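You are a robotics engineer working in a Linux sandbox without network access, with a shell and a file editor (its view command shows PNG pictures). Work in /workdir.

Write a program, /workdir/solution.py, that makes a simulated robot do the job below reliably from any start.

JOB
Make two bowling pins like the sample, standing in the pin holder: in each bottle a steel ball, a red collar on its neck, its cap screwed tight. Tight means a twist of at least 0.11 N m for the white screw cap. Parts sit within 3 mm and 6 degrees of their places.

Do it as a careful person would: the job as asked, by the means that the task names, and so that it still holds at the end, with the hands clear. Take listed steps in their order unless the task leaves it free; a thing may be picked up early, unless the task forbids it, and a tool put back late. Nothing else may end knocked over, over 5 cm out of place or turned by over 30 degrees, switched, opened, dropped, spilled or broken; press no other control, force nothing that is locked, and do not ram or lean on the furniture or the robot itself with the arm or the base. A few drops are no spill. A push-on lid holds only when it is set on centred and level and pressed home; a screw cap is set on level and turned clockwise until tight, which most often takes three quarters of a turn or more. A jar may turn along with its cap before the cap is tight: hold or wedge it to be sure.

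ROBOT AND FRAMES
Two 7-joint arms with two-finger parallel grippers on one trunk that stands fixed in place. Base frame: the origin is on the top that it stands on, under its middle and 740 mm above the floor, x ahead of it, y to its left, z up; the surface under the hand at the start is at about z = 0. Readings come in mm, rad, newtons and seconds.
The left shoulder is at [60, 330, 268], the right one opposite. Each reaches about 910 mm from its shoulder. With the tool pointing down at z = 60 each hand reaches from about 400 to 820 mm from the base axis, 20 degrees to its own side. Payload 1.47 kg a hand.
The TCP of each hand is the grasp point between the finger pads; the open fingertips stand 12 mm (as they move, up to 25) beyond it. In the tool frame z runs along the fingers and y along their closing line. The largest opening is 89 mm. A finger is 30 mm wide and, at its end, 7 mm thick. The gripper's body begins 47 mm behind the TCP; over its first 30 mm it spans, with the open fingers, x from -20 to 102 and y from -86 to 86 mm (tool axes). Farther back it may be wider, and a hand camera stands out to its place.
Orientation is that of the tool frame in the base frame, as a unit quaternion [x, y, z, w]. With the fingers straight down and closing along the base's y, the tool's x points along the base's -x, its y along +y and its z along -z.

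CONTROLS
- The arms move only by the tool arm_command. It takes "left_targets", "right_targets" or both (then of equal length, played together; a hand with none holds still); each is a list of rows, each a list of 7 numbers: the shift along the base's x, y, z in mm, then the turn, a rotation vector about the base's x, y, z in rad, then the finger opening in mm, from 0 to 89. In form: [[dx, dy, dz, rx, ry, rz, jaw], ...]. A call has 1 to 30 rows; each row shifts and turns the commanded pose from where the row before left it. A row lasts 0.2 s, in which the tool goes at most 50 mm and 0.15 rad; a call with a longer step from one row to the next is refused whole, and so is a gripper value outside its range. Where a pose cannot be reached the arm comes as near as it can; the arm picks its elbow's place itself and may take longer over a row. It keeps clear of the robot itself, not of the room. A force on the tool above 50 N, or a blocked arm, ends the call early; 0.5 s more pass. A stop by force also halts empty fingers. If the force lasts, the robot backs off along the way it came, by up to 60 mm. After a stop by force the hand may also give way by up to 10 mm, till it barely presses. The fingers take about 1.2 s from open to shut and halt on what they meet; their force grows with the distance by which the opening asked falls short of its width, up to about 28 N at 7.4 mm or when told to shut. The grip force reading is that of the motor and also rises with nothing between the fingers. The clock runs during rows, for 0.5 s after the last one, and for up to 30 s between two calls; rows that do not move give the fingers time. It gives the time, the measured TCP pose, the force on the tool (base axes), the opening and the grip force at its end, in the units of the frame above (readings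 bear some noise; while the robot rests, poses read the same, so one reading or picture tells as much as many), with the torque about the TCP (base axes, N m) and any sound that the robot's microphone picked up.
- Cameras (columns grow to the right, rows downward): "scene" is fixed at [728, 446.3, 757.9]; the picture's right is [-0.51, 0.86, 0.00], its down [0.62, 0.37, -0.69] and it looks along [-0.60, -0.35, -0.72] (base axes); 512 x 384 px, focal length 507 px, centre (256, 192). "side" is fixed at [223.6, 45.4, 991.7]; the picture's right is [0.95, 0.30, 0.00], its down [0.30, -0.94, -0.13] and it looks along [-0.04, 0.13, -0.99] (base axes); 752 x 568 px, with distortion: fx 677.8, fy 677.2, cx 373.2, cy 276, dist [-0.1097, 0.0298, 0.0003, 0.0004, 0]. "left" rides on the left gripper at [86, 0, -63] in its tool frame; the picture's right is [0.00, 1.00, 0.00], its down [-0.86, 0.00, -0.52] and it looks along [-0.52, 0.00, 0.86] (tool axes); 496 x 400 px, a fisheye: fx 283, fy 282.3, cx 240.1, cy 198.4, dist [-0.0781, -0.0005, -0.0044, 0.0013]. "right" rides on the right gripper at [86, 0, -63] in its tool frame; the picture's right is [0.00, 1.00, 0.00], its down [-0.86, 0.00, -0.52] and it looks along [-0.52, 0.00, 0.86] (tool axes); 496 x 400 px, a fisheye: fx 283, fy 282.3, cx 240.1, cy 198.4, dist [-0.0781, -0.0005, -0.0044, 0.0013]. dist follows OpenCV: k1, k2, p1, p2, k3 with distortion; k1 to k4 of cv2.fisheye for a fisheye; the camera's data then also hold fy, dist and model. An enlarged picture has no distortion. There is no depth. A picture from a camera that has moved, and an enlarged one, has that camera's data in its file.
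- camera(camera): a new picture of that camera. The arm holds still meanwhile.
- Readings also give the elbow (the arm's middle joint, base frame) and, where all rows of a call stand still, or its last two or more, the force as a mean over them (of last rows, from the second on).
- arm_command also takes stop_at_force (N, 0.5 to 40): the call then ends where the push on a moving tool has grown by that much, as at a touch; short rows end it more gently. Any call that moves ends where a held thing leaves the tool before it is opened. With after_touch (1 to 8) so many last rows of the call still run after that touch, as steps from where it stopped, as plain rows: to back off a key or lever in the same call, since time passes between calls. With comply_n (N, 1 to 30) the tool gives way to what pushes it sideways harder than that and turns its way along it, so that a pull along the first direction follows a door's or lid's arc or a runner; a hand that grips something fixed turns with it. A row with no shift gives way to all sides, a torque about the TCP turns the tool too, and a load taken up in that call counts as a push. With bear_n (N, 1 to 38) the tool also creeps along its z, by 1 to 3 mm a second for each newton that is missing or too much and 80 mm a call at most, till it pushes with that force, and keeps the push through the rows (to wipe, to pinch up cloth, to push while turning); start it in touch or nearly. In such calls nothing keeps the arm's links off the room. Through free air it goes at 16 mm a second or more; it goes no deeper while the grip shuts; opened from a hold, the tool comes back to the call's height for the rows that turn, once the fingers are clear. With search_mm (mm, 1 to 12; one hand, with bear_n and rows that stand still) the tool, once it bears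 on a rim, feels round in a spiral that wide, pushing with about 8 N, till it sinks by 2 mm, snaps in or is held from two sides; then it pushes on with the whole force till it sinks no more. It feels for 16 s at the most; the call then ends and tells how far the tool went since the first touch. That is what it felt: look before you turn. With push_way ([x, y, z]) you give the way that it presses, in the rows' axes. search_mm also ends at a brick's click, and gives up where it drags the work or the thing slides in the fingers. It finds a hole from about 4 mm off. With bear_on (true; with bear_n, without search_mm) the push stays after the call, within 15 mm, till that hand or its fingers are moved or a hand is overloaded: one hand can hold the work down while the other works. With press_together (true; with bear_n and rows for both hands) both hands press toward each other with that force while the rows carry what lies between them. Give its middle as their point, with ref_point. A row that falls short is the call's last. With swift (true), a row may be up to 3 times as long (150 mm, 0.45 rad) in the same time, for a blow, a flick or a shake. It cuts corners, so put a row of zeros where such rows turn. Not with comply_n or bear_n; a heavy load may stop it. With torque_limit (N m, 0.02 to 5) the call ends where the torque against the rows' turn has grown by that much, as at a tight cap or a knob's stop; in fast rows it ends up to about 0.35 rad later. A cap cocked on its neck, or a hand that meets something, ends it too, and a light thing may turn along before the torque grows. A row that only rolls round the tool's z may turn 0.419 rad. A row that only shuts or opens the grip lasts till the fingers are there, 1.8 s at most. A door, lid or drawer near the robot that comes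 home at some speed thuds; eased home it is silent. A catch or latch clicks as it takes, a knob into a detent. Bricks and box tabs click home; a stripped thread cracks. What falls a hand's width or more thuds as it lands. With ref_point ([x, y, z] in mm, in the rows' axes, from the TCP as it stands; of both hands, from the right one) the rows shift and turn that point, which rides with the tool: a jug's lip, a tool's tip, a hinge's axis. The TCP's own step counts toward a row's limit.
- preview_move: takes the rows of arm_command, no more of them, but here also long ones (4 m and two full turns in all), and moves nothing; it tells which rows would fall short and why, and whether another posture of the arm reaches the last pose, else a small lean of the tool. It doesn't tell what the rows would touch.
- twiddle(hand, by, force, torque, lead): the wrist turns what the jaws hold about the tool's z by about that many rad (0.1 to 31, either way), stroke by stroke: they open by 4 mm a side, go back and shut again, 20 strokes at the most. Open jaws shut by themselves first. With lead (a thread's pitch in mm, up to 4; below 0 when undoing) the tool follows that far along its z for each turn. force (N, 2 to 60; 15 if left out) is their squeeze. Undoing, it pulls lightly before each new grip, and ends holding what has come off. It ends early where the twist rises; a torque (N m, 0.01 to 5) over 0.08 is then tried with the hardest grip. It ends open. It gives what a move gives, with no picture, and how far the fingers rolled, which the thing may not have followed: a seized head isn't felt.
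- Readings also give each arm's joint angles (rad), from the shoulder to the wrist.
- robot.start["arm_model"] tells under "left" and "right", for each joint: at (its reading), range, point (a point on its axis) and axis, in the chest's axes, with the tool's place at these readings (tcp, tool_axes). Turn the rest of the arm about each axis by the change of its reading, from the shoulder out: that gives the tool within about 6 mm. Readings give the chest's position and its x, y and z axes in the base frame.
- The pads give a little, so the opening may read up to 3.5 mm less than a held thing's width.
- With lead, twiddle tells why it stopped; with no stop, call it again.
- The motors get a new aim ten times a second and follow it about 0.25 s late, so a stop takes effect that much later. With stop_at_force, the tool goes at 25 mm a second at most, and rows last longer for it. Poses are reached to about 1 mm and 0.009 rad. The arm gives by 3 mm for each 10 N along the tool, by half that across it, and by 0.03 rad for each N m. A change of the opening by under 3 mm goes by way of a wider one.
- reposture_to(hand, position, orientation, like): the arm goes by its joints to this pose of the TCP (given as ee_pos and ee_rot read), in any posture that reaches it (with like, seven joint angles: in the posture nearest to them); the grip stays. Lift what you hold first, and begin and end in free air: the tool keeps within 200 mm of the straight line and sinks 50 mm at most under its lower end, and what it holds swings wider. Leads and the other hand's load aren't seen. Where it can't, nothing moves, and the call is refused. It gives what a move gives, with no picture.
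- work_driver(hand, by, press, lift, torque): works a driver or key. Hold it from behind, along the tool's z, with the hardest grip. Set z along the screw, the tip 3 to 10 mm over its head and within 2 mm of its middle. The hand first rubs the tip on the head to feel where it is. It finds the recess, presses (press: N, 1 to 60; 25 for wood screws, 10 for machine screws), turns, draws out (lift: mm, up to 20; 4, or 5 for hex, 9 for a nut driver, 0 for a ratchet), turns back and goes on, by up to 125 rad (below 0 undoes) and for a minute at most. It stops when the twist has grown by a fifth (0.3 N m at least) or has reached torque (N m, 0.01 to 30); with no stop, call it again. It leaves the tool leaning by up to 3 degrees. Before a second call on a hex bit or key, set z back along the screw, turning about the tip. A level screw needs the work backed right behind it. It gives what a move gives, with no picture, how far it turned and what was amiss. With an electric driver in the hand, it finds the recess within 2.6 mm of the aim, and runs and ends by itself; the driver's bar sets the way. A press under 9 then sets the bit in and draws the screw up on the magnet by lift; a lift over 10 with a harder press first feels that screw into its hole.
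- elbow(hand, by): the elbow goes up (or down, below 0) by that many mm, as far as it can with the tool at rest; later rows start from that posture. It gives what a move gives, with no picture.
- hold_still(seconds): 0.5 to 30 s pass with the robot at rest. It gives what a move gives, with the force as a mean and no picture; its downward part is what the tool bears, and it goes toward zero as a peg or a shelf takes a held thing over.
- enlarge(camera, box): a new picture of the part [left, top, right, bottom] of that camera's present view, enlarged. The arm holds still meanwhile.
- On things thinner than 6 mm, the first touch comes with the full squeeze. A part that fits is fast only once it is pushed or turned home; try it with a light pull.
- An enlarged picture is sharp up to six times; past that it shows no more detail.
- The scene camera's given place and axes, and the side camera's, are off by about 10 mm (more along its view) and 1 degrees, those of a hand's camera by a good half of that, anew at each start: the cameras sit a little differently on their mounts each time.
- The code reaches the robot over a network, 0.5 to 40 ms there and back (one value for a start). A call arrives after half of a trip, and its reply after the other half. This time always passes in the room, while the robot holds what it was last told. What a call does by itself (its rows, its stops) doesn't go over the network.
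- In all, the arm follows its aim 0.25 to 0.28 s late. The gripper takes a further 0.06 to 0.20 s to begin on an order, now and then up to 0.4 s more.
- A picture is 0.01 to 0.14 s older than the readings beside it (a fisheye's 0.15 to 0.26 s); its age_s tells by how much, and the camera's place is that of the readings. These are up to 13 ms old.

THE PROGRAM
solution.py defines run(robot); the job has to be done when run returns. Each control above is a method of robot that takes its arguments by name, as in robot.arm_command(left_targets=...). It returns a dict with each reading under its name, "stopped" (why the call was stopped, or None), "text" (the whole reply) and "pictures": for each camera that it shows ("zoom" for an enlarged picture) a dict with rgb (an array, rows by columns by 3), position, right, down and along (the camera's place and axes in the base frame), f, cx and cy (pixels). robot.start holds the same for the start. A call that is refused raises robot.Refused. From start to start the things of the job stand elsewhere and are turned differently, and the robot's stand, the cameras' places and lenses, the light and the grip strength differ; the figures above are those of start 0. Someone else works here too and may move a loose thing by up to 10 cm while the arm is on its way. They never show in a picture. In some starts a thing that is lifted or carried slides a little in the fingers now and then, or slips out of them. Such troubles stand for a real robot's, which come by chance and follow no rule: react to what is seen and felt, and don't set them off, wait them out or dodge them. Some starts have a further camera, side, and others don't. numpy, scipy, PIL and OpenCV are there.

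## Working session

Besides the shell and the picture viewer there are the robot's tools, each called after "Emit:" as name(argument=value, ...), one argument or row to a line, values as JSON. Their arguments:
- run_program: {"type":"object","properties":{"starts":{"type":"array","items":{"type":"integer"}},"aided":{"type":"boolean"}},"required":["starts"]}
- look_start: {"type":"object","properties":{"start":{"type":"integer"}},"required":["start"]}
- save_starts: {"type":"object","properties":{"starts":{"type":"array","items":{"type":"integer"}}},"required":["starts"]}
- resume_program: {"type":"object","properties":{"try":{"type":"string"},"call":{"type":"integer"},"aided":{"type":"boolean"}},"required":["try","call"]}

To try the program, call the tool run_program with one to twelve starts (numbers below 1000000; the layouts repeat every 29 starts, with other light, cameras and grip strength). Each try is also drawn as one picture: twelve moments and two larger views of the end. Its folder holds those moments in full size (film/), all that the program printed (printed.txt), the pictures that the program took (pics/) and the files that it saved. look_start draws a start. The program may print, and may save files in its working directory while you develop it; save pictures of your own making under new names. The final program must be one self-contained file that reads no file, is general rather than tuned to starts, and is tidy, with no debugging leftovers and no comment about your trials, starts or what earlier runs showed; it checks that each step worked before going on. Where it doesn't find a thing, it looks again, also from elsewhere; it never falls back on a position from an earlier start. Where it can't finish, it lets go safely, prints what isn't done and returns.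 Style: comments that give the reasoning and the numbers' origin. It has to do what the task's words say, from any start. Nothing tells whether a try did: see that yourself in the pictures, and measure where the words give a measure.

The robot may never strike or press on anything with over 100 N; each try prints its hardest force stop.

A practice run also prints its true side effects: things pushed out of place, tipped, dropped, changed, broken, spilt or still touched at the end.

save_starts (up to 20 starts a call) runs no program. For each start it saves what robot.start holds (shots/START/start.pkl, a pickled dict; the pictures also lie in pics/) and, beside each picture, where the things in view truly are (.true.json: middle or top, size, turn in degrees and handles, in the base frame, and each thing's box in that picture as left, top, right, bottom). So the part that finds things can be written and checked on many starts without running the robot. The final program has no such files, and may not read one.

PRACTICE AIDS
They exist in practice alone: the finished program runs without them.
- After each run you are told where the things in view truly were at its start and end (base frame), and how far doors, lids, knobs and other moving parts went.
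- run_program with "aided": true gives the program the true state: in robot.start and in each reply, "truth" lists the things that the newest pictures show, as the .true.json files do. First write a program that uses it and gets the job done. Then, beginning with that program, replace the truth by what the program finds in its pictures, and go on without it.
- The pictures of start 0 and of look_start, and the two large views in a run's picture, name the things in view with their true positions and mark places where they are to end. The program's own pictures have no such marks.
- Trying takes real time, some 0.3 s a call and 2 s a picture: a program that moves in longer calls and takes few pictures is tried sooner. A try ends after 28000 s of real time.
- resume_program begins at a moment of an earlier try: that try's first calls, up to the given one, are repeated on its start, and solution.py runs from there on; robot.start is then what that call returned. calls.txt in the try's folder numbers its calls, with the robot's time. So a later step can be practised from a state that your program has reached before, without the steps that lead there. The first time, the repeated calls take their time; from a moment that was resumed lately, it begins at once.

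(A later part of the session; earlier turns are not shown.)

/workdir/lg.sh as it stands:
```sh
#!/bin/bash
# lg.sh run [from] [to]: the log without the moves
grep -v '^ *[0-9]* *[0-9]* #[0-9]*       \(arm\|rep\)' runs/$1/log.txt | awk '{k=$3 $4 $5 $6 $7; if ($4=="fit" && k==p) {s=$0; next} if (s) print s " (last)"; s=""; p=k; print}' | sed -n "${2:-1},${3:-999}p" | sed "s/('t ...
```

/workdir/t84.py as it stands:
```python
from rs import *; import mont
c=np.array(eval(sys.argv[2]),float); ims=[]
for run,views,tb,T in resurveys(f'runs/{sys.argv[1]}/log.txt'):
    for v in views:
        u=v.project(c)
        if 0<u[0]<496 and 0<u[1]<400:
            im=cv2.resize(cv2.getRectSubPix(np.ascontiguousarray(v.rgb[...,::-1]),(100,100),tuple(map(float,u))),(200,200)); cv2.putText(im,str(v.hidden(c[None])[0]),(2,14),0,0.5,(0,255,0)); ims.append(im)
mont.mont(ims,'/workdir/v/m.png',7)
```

View /workdir/v/m.png

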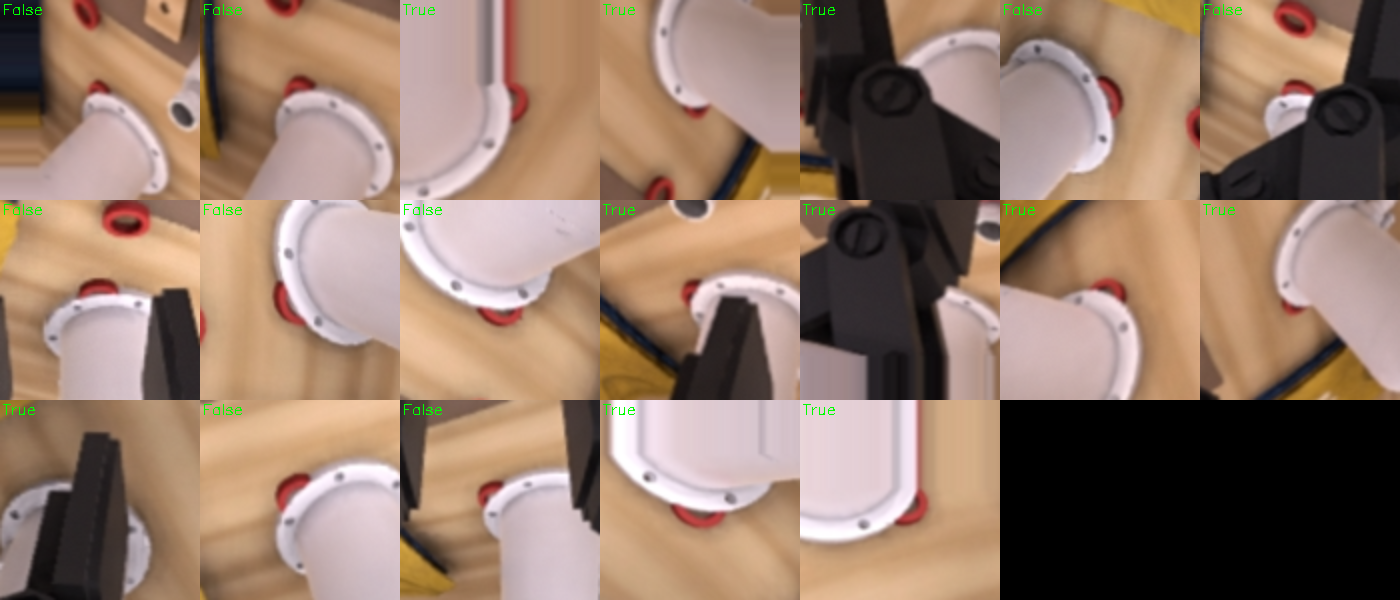

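Emit:
run_program(
  starts=[87018,87022,87023,87024,87025,87026,87027,87021,87012,87011,87010,87015],
  aided=true,
)

```text
start 87018: the program ran to its end; ended at 528 s after 329 calls; force stops 0; side effects: none; picture: runs/077_start87018/film.png
truly, at the start (base frame, mm): empty white bottle middle [354.0, -48.0, 62.0], turned -18.0 degrees; steel ball middle [408.0, 234.0, 14.0], turned 167.0 degrees; red collar middle [155.0, 265.0, 5.0], turned 79.0 degrees; empty white bottle middle [376.0, 337.0, 62.0], turned 131.0 degrees; steel ball middle [175.0, 78.0, 8.0], turned -137.0 degrees; red collar middle [465.0, 246.0, 5.0], turned 52.0 degrees; white screw cap middle [449.0, 102.0, 10.0], turned -90.0 degrees; white screw cap middle [220.0, 279.0, 16.0], turned 1.0 degrees; red t-shirt middle [348.0, 580.0, 22.0]; pin work board middle [310.0, 160.0, 73.0], turned 90.0 degrees; pin holder middle [270.0, 160.0, 15.0], turned 90.0 degrees; folded t-shirt middle [89.0, 550.0, 31.0], turned 91.0 degrees; green long-sleeved shirt middle [319.0, -251.0, 26.0]; folded t-shirt middle [89.0, 558.0, 10.0], turned 89.0 degrees
truly, at the end (base frame, mm): empty white bottle middle [272.0, 117.0, 68.0], turned -9.0 degrees; steel ball middle [273.0, 203.0, 24.0], turned -61.0 degrees; red collar middle [273.0, 203.0, 101.0], turned 108.0 degrees; empty white bottle middle [273.0, 203.0, 68.0], turned 125.0 degrees; steel ball middle [272.0, 117.0, 24.0], turned 172.0 degrees; red collar middle [273.0, 116.0, 101.0], turned 20.0 degrees; white screw cap middle [272.0, 117.0, 118.0], turned 126.0 degrees; white screw cap middle [273.0, 203.0, 118.0], turned -172.0 degrees; red t-shirt middle [348.0, 580.0, 22.0]; green long-sleeved shirt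 middle [319.0, -251.0, 26.0]; folded t-shirt middle [89.0, 550.0, 31.0], turned 91.0 degrees; folded t-shirt middle [89.0, 558.0, 10.0], turned 89.0 degrees
Both pins are made.

start 87022: the program ran to its end; ended at 530 s after 330 calls; force stops 0; side effects: none; picture: runs/077_start87022/film.png
truly, at the start (base frame, mm): empty white bottle middle [386.0, 346.0, 62.0], turned -84.0 degrees; steel ball middle [171.0, 502.0, 8.0], turned -103.0 degrees; red collar middle [423.0, 478.0, 9.0], turned -69.0 degrees; empty white bottle middle [395.0, 72.0, 62.0], turned -1.0 degrees; steel ball middle [186.0, 434.0, 8.0], turned -55.0 degrees; red collar middle [270.0, 535.0, 5.0], turned -128.0 degrees; white screw cap middle [470.0, 278.0, 10.0], turned -157.0 degrees; white screw cap middle [464.0, 150.0, 10.0], turned -62.0 degrees; folded t-shirt middle [89.0, 650.0, 31.0], turned 91.0 degrees; folded t-shirt middle [90.0, 658.0, 10.0], turned 89.0 degrees; green long-sleeved shirt middle [319.0, -151.0, 26.0]; pin work board middle [310.0, 260.0, 73.0], turned 90.0 degrees; red t-shirt middle [348.0, 680.0, 22.0]
truly, at the end (base frame, mm): empty white bottle middle [270.0, 304.0, 68.0], turned -108.0 degrees; steel ball middle [270.0, 304.0, 24.0], turned -154.0 degrees; red collar middle [272.0, 215.0, 101.0], turned 21.0 degrees; empty white bottle middle [272.0, 216.0, 68.0], turned 49.0 degrees; steel ball middle [272.0, 216.0, 24.0], turned -90.0 degrees; red collar middle [270.0, 305.0, 101.0], turned 173.0 degrees; white screw cap middle [270.0, 304.0, 118.0], turned 13.0 degrees; white screw cap middle [272.0, 216.0, 118.0], turned 173.0 degrees; red t-shirt middle [348.0, 680.0, 22.0]; green long-sleeved shirt middle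 [319.0, -151.0, 26.0]; folded t-shirt middle [89.0, 650.0, 31.0], turned 91.0 degrees; folded t-shirt middle [90.0, 658.0, 10.0], turned 89.0 degrees
Both pins are made.

start 87023: the program ran to its end; ended at 543 s after 349 calls; force stops 0; side effects: none; picture: runs/077_start87023/film.png
truly, at the start (base frame, mm): empty white bottle middle [382.0, -32.0, 62.0], turned 67.0 degrees; steel ball middle [370.0, 328.0, 14.0], turned -141.0 degrees; red collar middle [159.0, 136.0, 5.0], turned 41.0 degrees; empty white bottle middle [136.0, 232.0, 56.0], turned -105.0 degrees; steel ball middle [377.0, 164.0, 14.0], turned -9.0 degrees; red collar middle [464.0, 231.0, 5.0], turned -60.0 degrees; white screw cap middle [352.0, 415.0, 14.0], turned -115.0 degrees; white screw cap middle [464.0, 57.0, 10.0], turned 109.0 degrees; red t-shirt middle [348.0, 580.0, 22.0]; pin work board middle [310.0, 160.0, 73.0], turned 90.0 degrees; pin holder middle [270.0, 160.0, 15.0], turned 90.0 degrees; folded t-shirt middle [89.0, 550.0, 31.0], turned 91.0 degrees; folded t-shirt middle [89.0, 558.0, 10.0], turned 89.0 degrees; green long-sleeved shirt middle [319.0, -251.0, 26.0]
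truly, at the end (base frame, mm): empty white bottle middle [270.0, 118.0, 68.0], turned 87.0 degrees; steel ball middle [267.0, 203.0, 24.0], turned -89.0 degrees; red collar middle [269.0, 118.0, 101.0], turned 30.0 degrees; empty white bottle middle [267.0, 203.0, 68.0], turned -93.0 degrees; steel ball middle [270.0, 118.0, 24.0], turned 35.0 degrees; red collar middle [266.0, 204.0, 101.0], turned -30.0 degrees; white screw cap middle [267.0, 203.0, 118.0], turned 160.0 degrees; white screw cap middle [270.0, 118.0, 118.0], turned -67.0 degrees; red t-shirt middle [348.0, 580.0, 22.0]; green long-sleeved shirt middle [319.0, -251.0, 26.0]; folded t-shirt middle [89.0, 550.0, 31.0], turned 91.0 degrees; folded t-shirt middle [89.0, 558.0, 10.0], turned 89.0 degrees
Both pins are made.

start 87024: the program ran to its end; ended at 518 s after 326 calls; force stops 0; side effects: none; picture: runs/077_start87024/film.png
truly, at the start (base frame, mm): empty white bottle middle [402.0, 82.0, 56.0], turned 87.0 degrees; steel ball middle [383.0, 199.0, 8.0], turned -100.0 degrees; red collar middle [202.0, 313.0, 11.0], turned 125.0 degrees; empty white bottle middle [287.0, -117.0, 62.0], turned -44.0 degrees; steel ball middle [312.0, 236.0, 26.0], turned -56.0 degrees; red collar middle [359.0, 308.0, 11.0], turned 144.0 degrees; white screw cap middle [97.0, 207.0, 10.0], turned 149.0 degrees; white screw cap middle [148.0, 9.0, 13.0], turned 17.0 degrees; red t-shirt middle [298.0, 530.0, 22.0]; pin work board middle [260.0, 110.0, 73.0], turned 90.0 degrees; pin holder middle [220.0, 110.0, 15.0], turned 90.0 degrees; folded t-shirt middle [39.0, 500.0, 31.0], turned 91.0 degrees
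truly, at the end (base frame, mm): empty white bottle middle [222.0, 154.0, 68.0], turned 63.0 degrees; steel ball middle [220.0, 67.0, 24.0], turned 10.0 degrees; red collar middle [222.0, 155.0, 101.0], turned -134.0 degrees; empty white bottle middle [220.0, 67.0, 68.0], turned -30.0 degrees; steel ball middle [222.0, 154.0, 24.0], turned -11.0 degrees; red collar middle [220.0, 66.0, 101.0], turned 168.0 degrees; white screw cap middle [222.0, 154.0, 118.0], turned -13.0 degrees; white screw cap middle [220.0, 67.0, 118.0], turned 113.0 degrees; red t-shirt middle [298.0, 530.0, 22.0]; green long-sleeved shirt middle [269.0, -301.0, 26.0]
Both pins are made.

start 87025: the program ran to its end; ended at 528 s after 341 calls; force stops 0; side effects: none; picture: runs/077_start87025/film.png
truly, at the start (base frame, mm): empty white bottle middle [399.0, -32.0, 56.0], turned -49.0 degrees; steel ball middle [377.0, 277.0, 8.0], turned -126.0 degrees; red collar middle [113.0, 230.0, 5.0], turned 71.0 degrees; empty white bottle middle [136.0, -44.0, 56.0], turned 14.0 degrees; steel ball middle [395.0, 76.0, 8.0], turned -104.0 degrees; red collar middle [344.0, 99.0, 11.0], turned -97.0 degrees; white screw cap middle [256.0, 278.0, 16.0], turned -14.0 degrees; white screw cap middle [149.0, 85.0, 13.0], turned 60.0 degrees; red t-shirt middle [298.0, 530.0, 22.0]; pin work board middle [260.0, 110.0, 73.0], turned 90.0 degrees; pin holder middle [220.0, 110.0, 15.0], turned 90.0 degrees
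truly, at the end (base frame, mm): empty white bottle middle [217.0, 155.0, 68.0], turned -46.0 degrees; steel ball middle [217.0, 155.0, 24.0], turned -156.0 degrees; red collar middle [217.0, 155.0, 101.0], turned 84.0 degrees; empty white bottle middle [220.0, 69.0, 68.0], turned 51.0 degrees; steel ball middle [220.0, 69.0, 24.0], turned -102.0 degrees; red collar middle [220.0, 69.0, 101.0], turned -67.0 degrees; white screw cap middle [217.0, 155.0, 118.0], turned -156.0 degrees; white screw cap middle [220.0, 69.0, 118.0], turned -129.0 degrees; red t-shirt middle [298.0, 530.0, 22.0]; green long-sleeved shirt middle [269.0, -301.0, 26.0]
Both pins are made.

start 87026: the program ran to its end; ended at 540 s after 330 calls; force stops 0; side effects: none; picture: runs/077_start87026/film.png
truly, at the start (base frame, mm): empty white bottle middle [382.0, -12.0, 62.0], turned 33.0 degrees; steel ball middle [190.0, 297.0, 8.0], turned -114.0 degrees; red collar middle [341.0, 434.0, 5.0], turned -99.0 degrees; empty white bottle middle [403.0, 147.0, 62.0], turned -171.0 degrees; steel ball middle [352.0, 123.0, 14.0], turned 129.0 degrees; red collar middle [143.0, 182.0, 5.0], turned -105.0 degrees; white screw cap middle [154.0, 71.0, 10.0], turned 70.0 degrees; white screw cap middle [408.0, 368.0, 16.0], turned -18.0 degrees; red t-shirt middle [348.0, 580.0, 22.0]; pin work board middle [310.0, 160.0, 73.0], turned 90.0 degrees; pin holder middle [270.0, 160.0, 15.0], turned 90.0 degrees; green long-sleeved shirt middle [319.0, -251.0, 26.0]; folded t-shirt middle [89.0, 550.0, 31.0], turned 91.0 degrees; folded t-shirt middle [90.0, 558.0, 10.0], turned 89.0 degrees
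truly, at the end (base frame, mm): empty white bottle middle [268.0, 119.0, 68.0], turned 30.0 degrees; steel ball middle [267.0, 205.0, 24.0], turned -125.0 degrees; red collar middle [266.0, 205.0, 101.0], turned -140.0 degrees; empty white bottle middle [267.0, 205.0, 68.0], turned -178.0 degrees; steel ball middle [268.0, 119.0, 24.0], turned 105.0 degrees; red collar middle [267.0, 119.0, 101.0], turned -105.0 degrees; white screw cap middle [268.0, 119.0, 118.0], turned -103.0 degrees; white screw cap middle [267.0, 205.0, 118.0], turned 128.0 degrees; red t-shirt middle [348.0, 580.0, 22.0]; green long-sleeved shirt middle [319.0, -251.0, 26.0]; folded t-shirt middle [89.0, 550.0, 31.0], turned 91.0 degrees; folded t-shirt middle [90.0, 558.0, 10.0], turned 89.0 degrees
Both pins are made.

start 87027: the program ran to its end; ended at 534 s after 334 calls; force stops 0; side effects: none; picture: runs/077_start87027/film.png
truly, at the start (base frame, mm): empty white bottle middle [278.0, 125.0, 62.0], turned 102.0 degrees; steel ball middle [196.0, 228.0, 8.0], turned 166.0 degrees; red collar middle [452.0, 206.0, 5.0], turned -2.0 degrees; empty white bottle middle [355.0, 57.0, 62.0], turned -177.0 degrees; steel ball middle [335.0, 341.0, 14.0], turned -79.0 degrees; red collar middle [458.0, 328.0, 5.0], turned -35.0 degrees; white screw cap middle [420.0, 102.0, 13.0], turned -26.0 degrees; white screw cap middle [97.0, 429.0, 10.0], turned 94.0 degrees; green long-sleeved shirt middle [319.0, -151.0, 26.0]; pin work board middle [310.0, 260.0, 73.0], turned 90.0 degrees; red t-shirt middle [348.0, 680.0, 22.0]; pin holder middle [270.0, 260.0, 15.0], turned 90.0 degrees; folded t-shirt middle [89.0, 650.0, 31.0], turned 91.0 degrees; folded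 t-shirt middle [89.0, 658.0, 10.0], turned 89.0 degrees
truly, at the end (base frame, mm): empty white bottle middle [270.0, 302.0, 68.0], turned 115.0 degrees; steel ball middle [271.0, 216.0, 24.0], turned -135.0 degrees; red collar middle [271.0, 215.0, 101.0], turned 28.0 degrees; empty white bottle middle [271.0, 216.0, 68.0], turned -168.0 degrees; steel ball middle [270.0, 302.0, 24.0], turned -132.0 degrees; red collar middle [271.0, 302.0, 101.0], turned -71.0 degrees; white screw cap middle [271.0, 215.0, 118.0], turned -170.0 degrees; white screw cap middle [270.0, 302.0, 118.0], turned -149.0 degrees; red t-shirt middle [348.0, 680.0, 22.0]; green long-sleeved shirt middle [319.0, -151.0, 26.0]; folded t-shirt middle [89.0, 650.0, 31.0], turned 91.0 degrees; folded t-shirt middle [89.0, 658.0, 10.0], turned 89.0 degrees
Both pins are made.

start 87021: the program ran to its end; ended at 508 s after 289 calls; force stops 0; side effects: none; picture: runs/077_start87021/film.png
truly, at the start (base frame, mm): empty white bottle middle [486.0, 23.0, 19.0], turned 93.0 degrees; steel ball middle [179.0, 169.0, 8.0], turned -160.0 degrees; red collar middle [169.0, 301.0, 5.0], turned 8.0 degrees; empty white bottle middle [369.0, 187.0, 62.0], turned -90.0 degrees; steel ball middle [319.0, 408.0, 14.0], turned 31.0 degrees; red collar middle [201.0, 389.0, 9.0], turned 72.0 degrees; white screw cap middle [435.0, 150.0, 10.0], turned -154.0 degrees; white screw cap middle [370.0, 386.0, 16.0], turned -154.0 degrees; pin work board middle [310.0, 160.0, 73.0], turned 90.0 degrees; red t-shirt middle [348.0, 580.0, 22.0]; pin holder middle [270.0, 160.0, 15.0], turned 90.0 degrees; green long-sleeved shirt middle [319.0, -251.0, 26.0]; folded t-shirt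 middle [89.0, 550.0, 31.0], turned 91.0 degrees; folded t-shirt middle [90.0, 558.0, 10.0], turned 89.0 degrees
truly, at the end (base frame, mm): empty white bottle middle [270.0, 117.0, 68.0], turned -151.0 degrees; steel ball middle [270.0, 117.0, 24.0], turned 180.0 degrees; red collar middle [117.0, 275.0, 5.0], turned 0.0 degrees; empty white bottle middle [270.0, 204.0, 68.0], turned -91.0 degrees; steel ball middle [270.0, 204.0, 24.0], turned -12.0 degrees; red collar middle [270.0, 118.0, 101.0], turned 180.0 degrees; white screw cap middle [435.0, 150.0, 10.0], turned -154.0 degrees; white screw cap middle [370.0, 386.0, 16.0], turned -154.0 degrees; red t-shirt middle [348.0, 580.0, 22.0]; green long-sleeved shirt middle [319.0, -251.0, 26.0]; folded t-shirt middle [89.0, 550.0, 31.0], turned 91.0 degrees; folded t-shirt middle [90.0, 558.0, 10.0], turned 89.0 degrees
Setback: the fingers met something on their way to the collar
Setback: the right hand did not get hold of the collar
Setback: no hand can get at the collar
Setback: no hand can get at the collar
Setback: no hand can get at the collar
Setback: no hand can get at the collar
Not done for one pin: put the cap in, tighten the cap
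Not done for one pin: put the collar in, put the cap in, tighten the cap

start 87012: the program ran to its end; ended at 600 s after 366 calls; force stops 0; side effects: none; picture: runs/077_start87012/film.png
truly, at the start (base frame, mm): empty white bottle middle [117.0, 111.0, 56.0], turned -165.0 degrees; steel ball middle [225.0, 475.0, 14.0], turned 85.0 degrees; red collar middle [31.0, 464.0, 5.0], turned -146.0 degrees; empty white bottle middle [84.0, 216.0, 56.0], turned -154.0 degrees; steel ball middle [258.0, 584.0, 8.0], turned 2.0 degrees; red collar middle [113.0, 407.0, 5.0], turned -95.0 degrees; white screw cap middle [379.0, 388.0, 10.0], turned 10.0 degrees; white screw cap middle [326.0, 239.0, 16.0], turned 13.0 degrees; folded t-shirt middle [39.0, 700.0, 31.0], turned 91.0 degrees; folded t-shirt middle [40.0, 708.0, 10.0], turned 89.0 degrees; red t-shirt middle [298.0, 730.0, 22.0]; green long-sleeved shirt middle [269.0, -101.0, 26.0]; pin work board middle [260.0, 310.0, 73.0], turned 90.0 degrees; pin holder middle [220.0, 310.0, 15.0], turned 90.0 degrees
truly, at the end (base frame, mm): empty white bottle middle [220.0, 269.0, 68.0], turned -170.0 degrees; steel ball middle [220.0, 269.0, 24.0], turned 54.0 degrees; red collar middle [223.0, 354.0, 101.0], turned 145.0 degrees; empty white bottle middle [222.0, 354.0, 68.0], turned -164.0 degrees; steel ball middle [222.0, 354.0, 24.0], turned -70.0 degrees; red collar middle [219.0, 269.0, 101.0], turned 112.0 degrees; white screw cap middle [222.0, 354.0, 118.0], turned 146.0 degrees; white screw cap middle [220.0, 269.0, 118.0], turned -150.0 degrees; red t-shirt middle [298.0, 730.0, 22.0]; green long-sleeved shirt middle [269.0, -101.0, 26.0]
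Both pins are made.

start 87011: the program ran to its end; ended at 550 s after 330 calls; force stops 0; side effects: none; picture: runs/077_start87011/film.png
truly, at the start (base frame, mm): empty white bottle middle [297.0, 453.0, 62.0], turned -17.0 degrees; steel ball middle [152.0, 372.0, 8.0], turned 150.0 degrees; red collar middle [343.0, 231.0, 11.0], turned 118.0 degrees; empty white bottle middle [407.0, 147.0, 56.0], turned -24.0 degrees; steel ball middle [112.0, 215.0, 8.0], turned -26.0 degrees; red collar middle [386.0, 412.0, 5.0], turned 20.0 degrees; white screw cap middle [372.0, 56.0, 13.0], turned -56.0 degrees; white screw cap middle [420.0, 319.0, 10.0], turned -43.0 degrees; red t-shirt middle [298.0, 680.0, 22.0]; green long-sleeved shirt middle [269.0, -151.0, 26.0]; pin work board middle [260.0, 260.0, 73.0], turned 90.0 degrees
truly, at the end (base frame, mm): empty white bottle middle [222.0, 303.0, 68.0], turned -76.0 degrees; steel ball middle [222.0, 303.0, 24.0], turned -165.0 degrees; red collar middle [224.0, 217.0, 101.0], turned 153.0 degrees; empty white bottle middle [223.0, 217.0, 68.0], turned 24.0 degrees; steel ball middle [223.0, 217.0, 24.0], turned -53.0 degrees; red collar middle [221.0, 303.0, 101.0], turned -99.0 degrees; white screw cap middle [223.0, 217.0, 118.0], turned 161.0 degrees; white screw cap middle [222.0, 303.0, 118.0], turned 98.0 degrees; red t-shirt middle [298.0, 680.0, 22.0]; green long-sleeved shirt middle [269.0, -151.0, 26.0]
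Both pins are made.

start 87010: the program ran to its end; ended at 579 s after 358 calls; force stops 0; side effects: none; picture: runs/077_start87010/film.png
truly, at the start (base frame, mm): empty white bottle middle [363.0, 123.0, 62.0], turned -108.0 degrees; steel ball middle [287.0, 403.0, 14.0], turned -167.0 degrees; red collar middle [466.0, 296.0, 5.0], turned -169.0 degrees; empty white bottle middle [431.0, 53.0, 56.0], turned 81.0 degrees; steel ball middle [349.0, 284.0, 26.0], turned -65.0 degrees; red collar middle [139.0, 135.0, 5.0], turned -175.0 degrees; white screw cap middle [229.0, 371.0, 16.0], turned 18.0 degrees; white screw cap middle [414.0, 192.0, 15.0], turned 70.0 degrees; red t-shirt middle [348.0, 580.0, 22.0]; pin work board middle [310.0, 160.0, 73.0], turned 90.0 degrees; pin holder middle [270.0, 160.0, 15.0], turned 90.0 degrees; green long-sleeved shirt middle [319.0, -251.0, 26.0]; folded t-shirt middle [89.0, 550.0, 31.0], turned 91.0 degrees; folded t-shirt middle [89.0, 558.0, 10.0], turned 89.0 degrees
truly, at the end (base frame, mm): empty white bottle middle [271.0, 205.0, 68.0], turned -79.0 degrees; steel ball middle [271.0, 205.0, 24.0], turned 130.0 degrees; red collar middle [271.0, 204.0, 101.0], turned 137.0 degrees; empty white bottle middle [271.0, 119.0, 68.0], turned 57.0 degrees; steel ball middle [271.0, 119.0, 24.0], turned -99.0 degrees; red collar middle [271.0, 119.0, 101.0], turned -169.0 degrees; white screw cap middle [271.0, 205.0, 118.0], turned 173.0 degrees; white screw cap middle [271.0, 119.0, 118.0], turned -20.0 degrees; red t-shirt middle [348.0, 580.0, 22.0]; green long-sleeved shirt middle [319.0, -251.0, 26.0]; folded t-shirt middle [89.0, 550.0, 31.0], turned 91.0 degrees; folded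 t-shirt middle [89.0, 558.0, 10.0], turned 89.0 degrees
Setback: the right hand did not get hold of the collar
Both pins are made.

start 87015: the program ran to its end; ended at 517 s after 320 calls; force stops 0; side effects: none; picture: runs/077_start87015/film.png
truly, at the start (base frame, mm): empty white bottle middle [106.0, 67.0, 56.0], turned 92.0 degrees; steel ball middle [389.0, 32.0, 8.0], turned 152.0 degrees; red collar middle [30.0, 232.0, 5.0], turned 56.0 degrees; empty white bottle middle [103.0, 137.0, 56.0], turned -86.0 degrees; steel ball middle [299.0, 120.0, 14.0], turned -171.0 degrees; red collar middle [234.0, 285.0, 11.0], turned 110.0 degrees; white screw cap middle [350.0, 119.0, 16.0], turned -129.0 degrees; white screw cap middle [320.0, -84.0, 16.0], turned -123.0 degrees; red t-shirt middle [298.0, 530.0, 22.0]; pin work board middle [260.0, 110.0, 73.0], turned 90.0 degrees; pin holder middle [220.0, 110.0, 15.0], turned 90.0 degrees; folded t-shirt middle [39.0, 500.0, 31.0], turned 91.0 degrees; folded t-shirt middle [39.0, 508.0, 10.0], turned 89.0 degrees
truly, at the end (base frame, mm): empty white bottle middle [220.0, 71.0, 68.0], turned 119.0 degrees; steel ball middle [220.0, 71.0, 24.0], turned 120.0 degrees; red collar middle [220.0, 72.0, 101.0], turned -3.0 degrees; empty white bottle middle [219.0, 157.0, 68.0], turned -117.0 degrees; steel ball middle [219.0, 157.0, 24.0], turned 180.0 degrees; red collar middle [219.0, 157.0, 101.0], turned 108.0 degrees; white screw cap middle [219.0, 157.0, 118.0], turned 89.0 degrees; white screw cap middle [220.0, 71.0, 118.0], turned 97.0 degrees; red t-shirt middle [298.0, 530.0, 22.0]; green long-sleeved shirt middle [269.0, -301.0, 26.0]
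Both pins are made.
```

```bash
cd /workdir && W=200 ./lg.sh 077_start87021 | grep -B4 -A18 -m1 "SETBACK" | grep -v "in advance\|clear_away"; grep -B4 "SETBACK in take" runs/077_start87021/log.txt | cut -c1-260; sed -n 175,306p src/b_arm.py; python3 t84.py 077_start87021 117,275,10
```

```text
 184 192 #122 fit locate<holds_ball v24 bottle 1.00/233 [271.8 203.5 66.5] moved [-0.3 0.6 -1.5] tilt 0.0 ([270.0, 204.0, 68.0], 0)
 184 192 #122 advance pin-1:2
 185 192 #122 take right lean 15 open 57 cost 1.2 collar [169. 301. 5.]
 191 207 #127 fit measure<look_closely v25 collar 0.95/104 [168.3 299.9 5. ] moved [-1.1 -0.8 0. ] tilt 0.0 ([169.0, 301.0, 5.0], 0)
 193 211 #130 SETBACK in take the fingers met something on their way to the collar
 195 220 #133 survey 1
 224 253 #154 found [('cap', [435.0, 149.0, 10.0], 0), ('cap', [370.0, 385.0, 16.0], 0), ('col', [201.0, 388.0, 9.0], 14), ('col', [169.0, 301.0, 5.0], 0)] [2, 2] [269.3 159.7 0. ]
 224 253 #154 advance pin-1:2
 225 253 #154 take right lean 15 open 57 cost 1.2 collar [169. 301. 5.]
 230 268 #159 fit measure<look_closely v36 collar 0.99/101 [167.2 300.7 5. ] moved [-2.2 -0.1 0. ] tilt 0.0 ([169.0, 301.0, 5.0], 0)
 233 276 #165 SETBACK in take the right hand did not get hold of the collar
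 236 286 #169 survey -1
 267 321 #192 found [('cap', [435.0, 150.0, 10.0], 0), ('cap', [370.0, 385.0, 16.0], 0), ('col', [201.0, 388.0, 9.0], 14), ('col', [117.0, 275.0, 5.0], 0)] [2, 2] [269.4 159.5 0. ]
 267 321 #192 advance pin-1:2
 269 321 #192 take right lean 30 open 57 cost 1.4 collar [201. 388. 9.]
 275 337 #196 fit measure<look_closely v47 collar 1.00/97 [199.8 388. 9.3] moved [-1.5 -0.3 0. ] tilt 13.8 ([201.0, 389.0, 9.0], 13)
 278 347 #203 fit_in right pin-1:2 
 281 350 #206 fit aim<fit_in v48 collar 0.91/132 [269.5 116.5 161.3] moved [ 0.4 -0.5 -0.5] tilt 1.1 ([269.0, 117.0, 161.0], 1)
 281 350 #206 fit locate<aim v48 bottle 0.98/362 [270.2 116.5 68.4] moved [ 0.9 -0. 0.4] tilt 0.0 ([270.0, 117.0, 68.0], 0)
 190  207 #126       rep r 0  [191.1, 307.2, 110.4] F [-0.6, 0.3, 0.0] Tz 0.0 0.01 w 57.2 q7 0.937  
 191  207 #127    fit measure<look_closely v25 collar 0.95/104 [168.3 299.9   5. ] moved [-1.1 -0.8  0. ] tilt 0.0 ('true', [169.0, 301.0, 5.0], 0)
 192  210 #129       arm r 3  [181.2, 303.6, 75.9] F [0.3, 0.4, 0.3] Tz 0.0 0.04 w 56.6 q7 0.93  
 193  211 #130       arm r 12 {'stop_at_force': 6.0} [174.8, 302.7, 51.5] F [-0.3, -0.5, -0.9] Tz -0.03 -0.01 w 56.6 q7 0.923  ["right hand out of reach, approached as far as the arm can: row 7 (row 7: the arm would meet the robot's body; short by 4.0 mm and 0
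 193  211 #130 SETBACK in take the fingers met something on their way to the collar
--
 232  273 #162       arm r 12 {'stop_at_force': 6.0} [168.0, 301.9, 29.2] F [-0.1, -0.5, 0.0] Tz 0.02 0.01 w 57.3 q7 1.452  
 232  274 #163       arm r 2  [169.6, 300.7, 27.7] F [-0.2, -0.2, 0.9] Tz 0.01 -0.03 w 57.3 q7 1.449  
 232  275 #164       arm r 2  [167.5, 300.3, 28.0] F [0.0, 0.7, 0.3] Tz 0.02 0.02 w 57.3 q7 1.452  
 233  276 #165       arm r 1  [167.9, 300.4, 27.5] F [-0.01, 0.2, 0.27] Tz -0.01 0.02 w 0.0 q7 1.449  
 233  276 #165 SETBACK in take the right hand did not get hold of the collar
class Space:
    """What one arm has to keep clear of: the things on the table, the walls, the post,
    the other arm and its own base. `tool` holds the spheres of its gripper and load."""

    def __init__(self, hand, tool, blocks, spheres, walls):
        self.hand, self.tool, self.walls = hand, tool, walls
        table_top, post_foot = block((0, 0), 0, half=(3000, 3000)), block((0, 0), 55, 50)
        self.blocks = np.array([table_top, post_foot] + list(blocks))
        self.spheres = np.vstack([POST, spheres])

    def distance(self, points, wider=0.0):
        (back, left), flat = self.walls, points.reshape(-1, 3).astype(np.float32)
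        return np.minimum.reduce([block_distance(flat, self.blocks + wider * np.eye(8)[6]),
                                  sphere_distance(flat, self.spheres) - wider,
                                  flat[:, 0] - back, left - flat[:, 1]]).reshape(points.shape[:-1])

    def tool_gaps(self, pos, axes, wider=0.0):
        """The least room round the tool at one pose or many, were all things `wider`."""
        centres = self.tool[:, :3] @ np.swapaxes(axes, -1, -2) + np.asarray(pos)[..., None, :]
        from_zone = sphere_distance(centres.reshape(-1, 3), KEEP_OUT).reshape(centres.shape[:-1])
        barred = from_zone < 1.4 * wider + self.tool[:, 3] / 4
        return np.where(barred, -1.0, self.distance(centres, wider) - self.tool[:, 3]).min(-1)

    def gaps(self, q):
        """For each posture: the least room round the links, round the tool, and within the arm."""
        q = np.atleast_2d(q)
        centres, radii = arm_spheres(self.hand, q)
        moving = LINK_OF > 0
        links = (self.distance(centres[:, moving]) - radii[moving]).min(1)
        pos, axes = tool_pose(self.hand, q)
        tool = self.tool[:, :3] @ axes.transpose(0, 2, 1) + pos[:, None]

        def between(a, ra, b, rb):
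            square = (a * a).sum(2)[:, :, None] + (b * b).sum(2)[:, None] - 2 * a @ b.transpose(0, 2, 1)
            return (np.sqrt(abs(square)) - ra[:, None] - rb).min((1, 2))
        base, wrist, upper = LINK_OF <= 2, LINK_OF >= 4, LINK_OF <= 3
        own = np.minimum(between(centres[:, wrist], radii[wrist], centres[:, base], radii[base]),
                         between(tool, self.tool[:, 3], centres[:, upper], radii[upper]))
        return np.stack([links, self.tool_gaps(pos, axes), own], 1)


# Room kept by links, tool and within the arm while it travels by its joints. It covers the
# traced shapes' errors and that the joints do not move quite in step.
TRAVEL_ROOM = np.array([22.0, 18.0, 30.0])
ROW_ROOM = np.array([10.0, 0.0, 20.0])  # the same for short, straight moves
JOINT_LEVER = np.array([550, 550, 350, 500, 300, 280, 110])  # mm swept per rad, at most


def leg_is_free(space, a, b, room):
    steps = int(np.linalg.norm((b - a) * JOINT_LEVER) / 18) + 2
    q = np.linspace(a, b, steps)
    return all((space.gaps(part) >= room).all() for part in (q[2::4], np.delete(q, np.s_[2::4], 0)) if len(part))


def plan_route(space, start, goal, refused):
    """Postures to pass on the way to the goal: the shortest way through a set of tidy postures,
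    with each leg checked only once the search comes to use it. `refused` lists legs to avoid."""
    hand = space.hand
    nodes = [start, goal]
    for end in (start, goal):
        pos, axes = tool_pose(hand, end)
        outward = unit((pos - SHOULDER[hand]) * [1, 1, 0])
        for shift in (70 * UP, 170 * UP, 90 * outward, 110 * (UP + outward), 120 * UP - 90 * outward):
            nodes.append(nearest_posture(hand, pos + shift, axes, end))
    for bearing in np.radians(np.arange(-60, 91, 25)) * (1 if hand == 'left' else -1) + (0 if hand == 'left' else 0.4):
        for reach, height in ((300, 230), (430, 230), (330, 380), (520, 300)):
            nodes += [plain_posture(hand, bearing, reach, height, roll) for roll in {start[6], goal[6]}]
    nodes = np.array([q for q in nodes if q is not None])
    gaps = space.gaps(nodes)
    usable = (gaps >= TRAVEL_ROOM).all(1)
    usable[:2] = True
    nodes, gaps = nodes[usable], gaps[usable]
    # A leg that begins or ends in a tight spot only must not get tighter.
    room = np.minimum(TRAVEL_ROOM, gaps - 1.5)
    length = cdist(nodes * JOINT_LEVER, nodes * JOINT_LEVER) + 250
    for leg in refused:
        length[np.ix_(*(abs(nodes - end)[:, :6].max(1) < 0.3 for end in leg))] += 5000
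    queue, came_from = [(0.0, 0.0, 0, 0)], {}
    for _ in range(400):
        while queue and queue[0][2] in came_from:
            heapq.heappop(queue)
        if not queue:
            break
        _, cost, node, parent = heapq.heappop(queue)
        if node and not leg_is_free(space, nodes[parent], nodes[node], np.minimum(room[parent], room[node])):
            continue
        came_from[node] = parent
        if node == 1:
            route = []
            while node:
                route.insert(0, nodes[node])
                node = came_from[node]
            return route
        for nxt in range(len(nodes)):
            if nxt not in came_from:
                so_far = cost + length[node, nxt]
                heapq.heappush(queue, (so_far + (nxt != 1) * length[nxt, 1], so_far, nxt, node))
    return None


def awkwardness(q):
    """Cost of a posture: twisted upper arm or forearm, a reversed shoulder, joints near their ends."""
    near_end = np.maximum(0, 0.5 - np.minimum(q - JOINT_LOW, JOINT_HIGH - q)).sum(-1)
    reversed_by = np.maximum(0, abs(q[..., 0]) - 1.9)
    return 0.8 * abs(q[..., 2]) + 0.6 * abs(q[..., 4]) + 2 * reversed_by + 2 * near_end


def best_posture(space, poses, like=None):
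    """The best posture at the first of `poses`, where the arm arrives by its joints and from
    where rows reach the others. Gives its cost and the postures at all the poses, or None."""
    hand = space.hand
    q = postures(hand, *poses[0]) if space.tool_gaps(*poses[0]) >= TRAVEL_ROOM[1] else []
    if not len(q):
        return None
    cost = awkwardness(q) + (0 if like is None else 0.12 * abs(q - like).sum(1))
    order = np.argsort(cost)
    order = np.r_[order[:12:3], order[12::max(1, len(order) // 24)]]
    q, cost = q[order], cost[order]
    gaps = space.gaps(q)
    cost = cost + np.maximum(0, 50 - gaps[:, 0]) / 25 + np.maximum(0, 35 - gaps[:, 2]) / 25
    fits = (gaps >= TRAVEL_ROOM).all(1)
    for i in np.argsort(np.where(fits, cost, np.inf))[:min(4, fits.sum())]:
        found = [q[i]]
        for pose in poses[1:]:
            found.append(nearest_posture(hand, *pose, found[-1]))
            if found[-1] is None or (space.gaps(found[-1]) < ROW_ROOM).any():
                break
        else:
            return float(cost[i]), found
    return None
```

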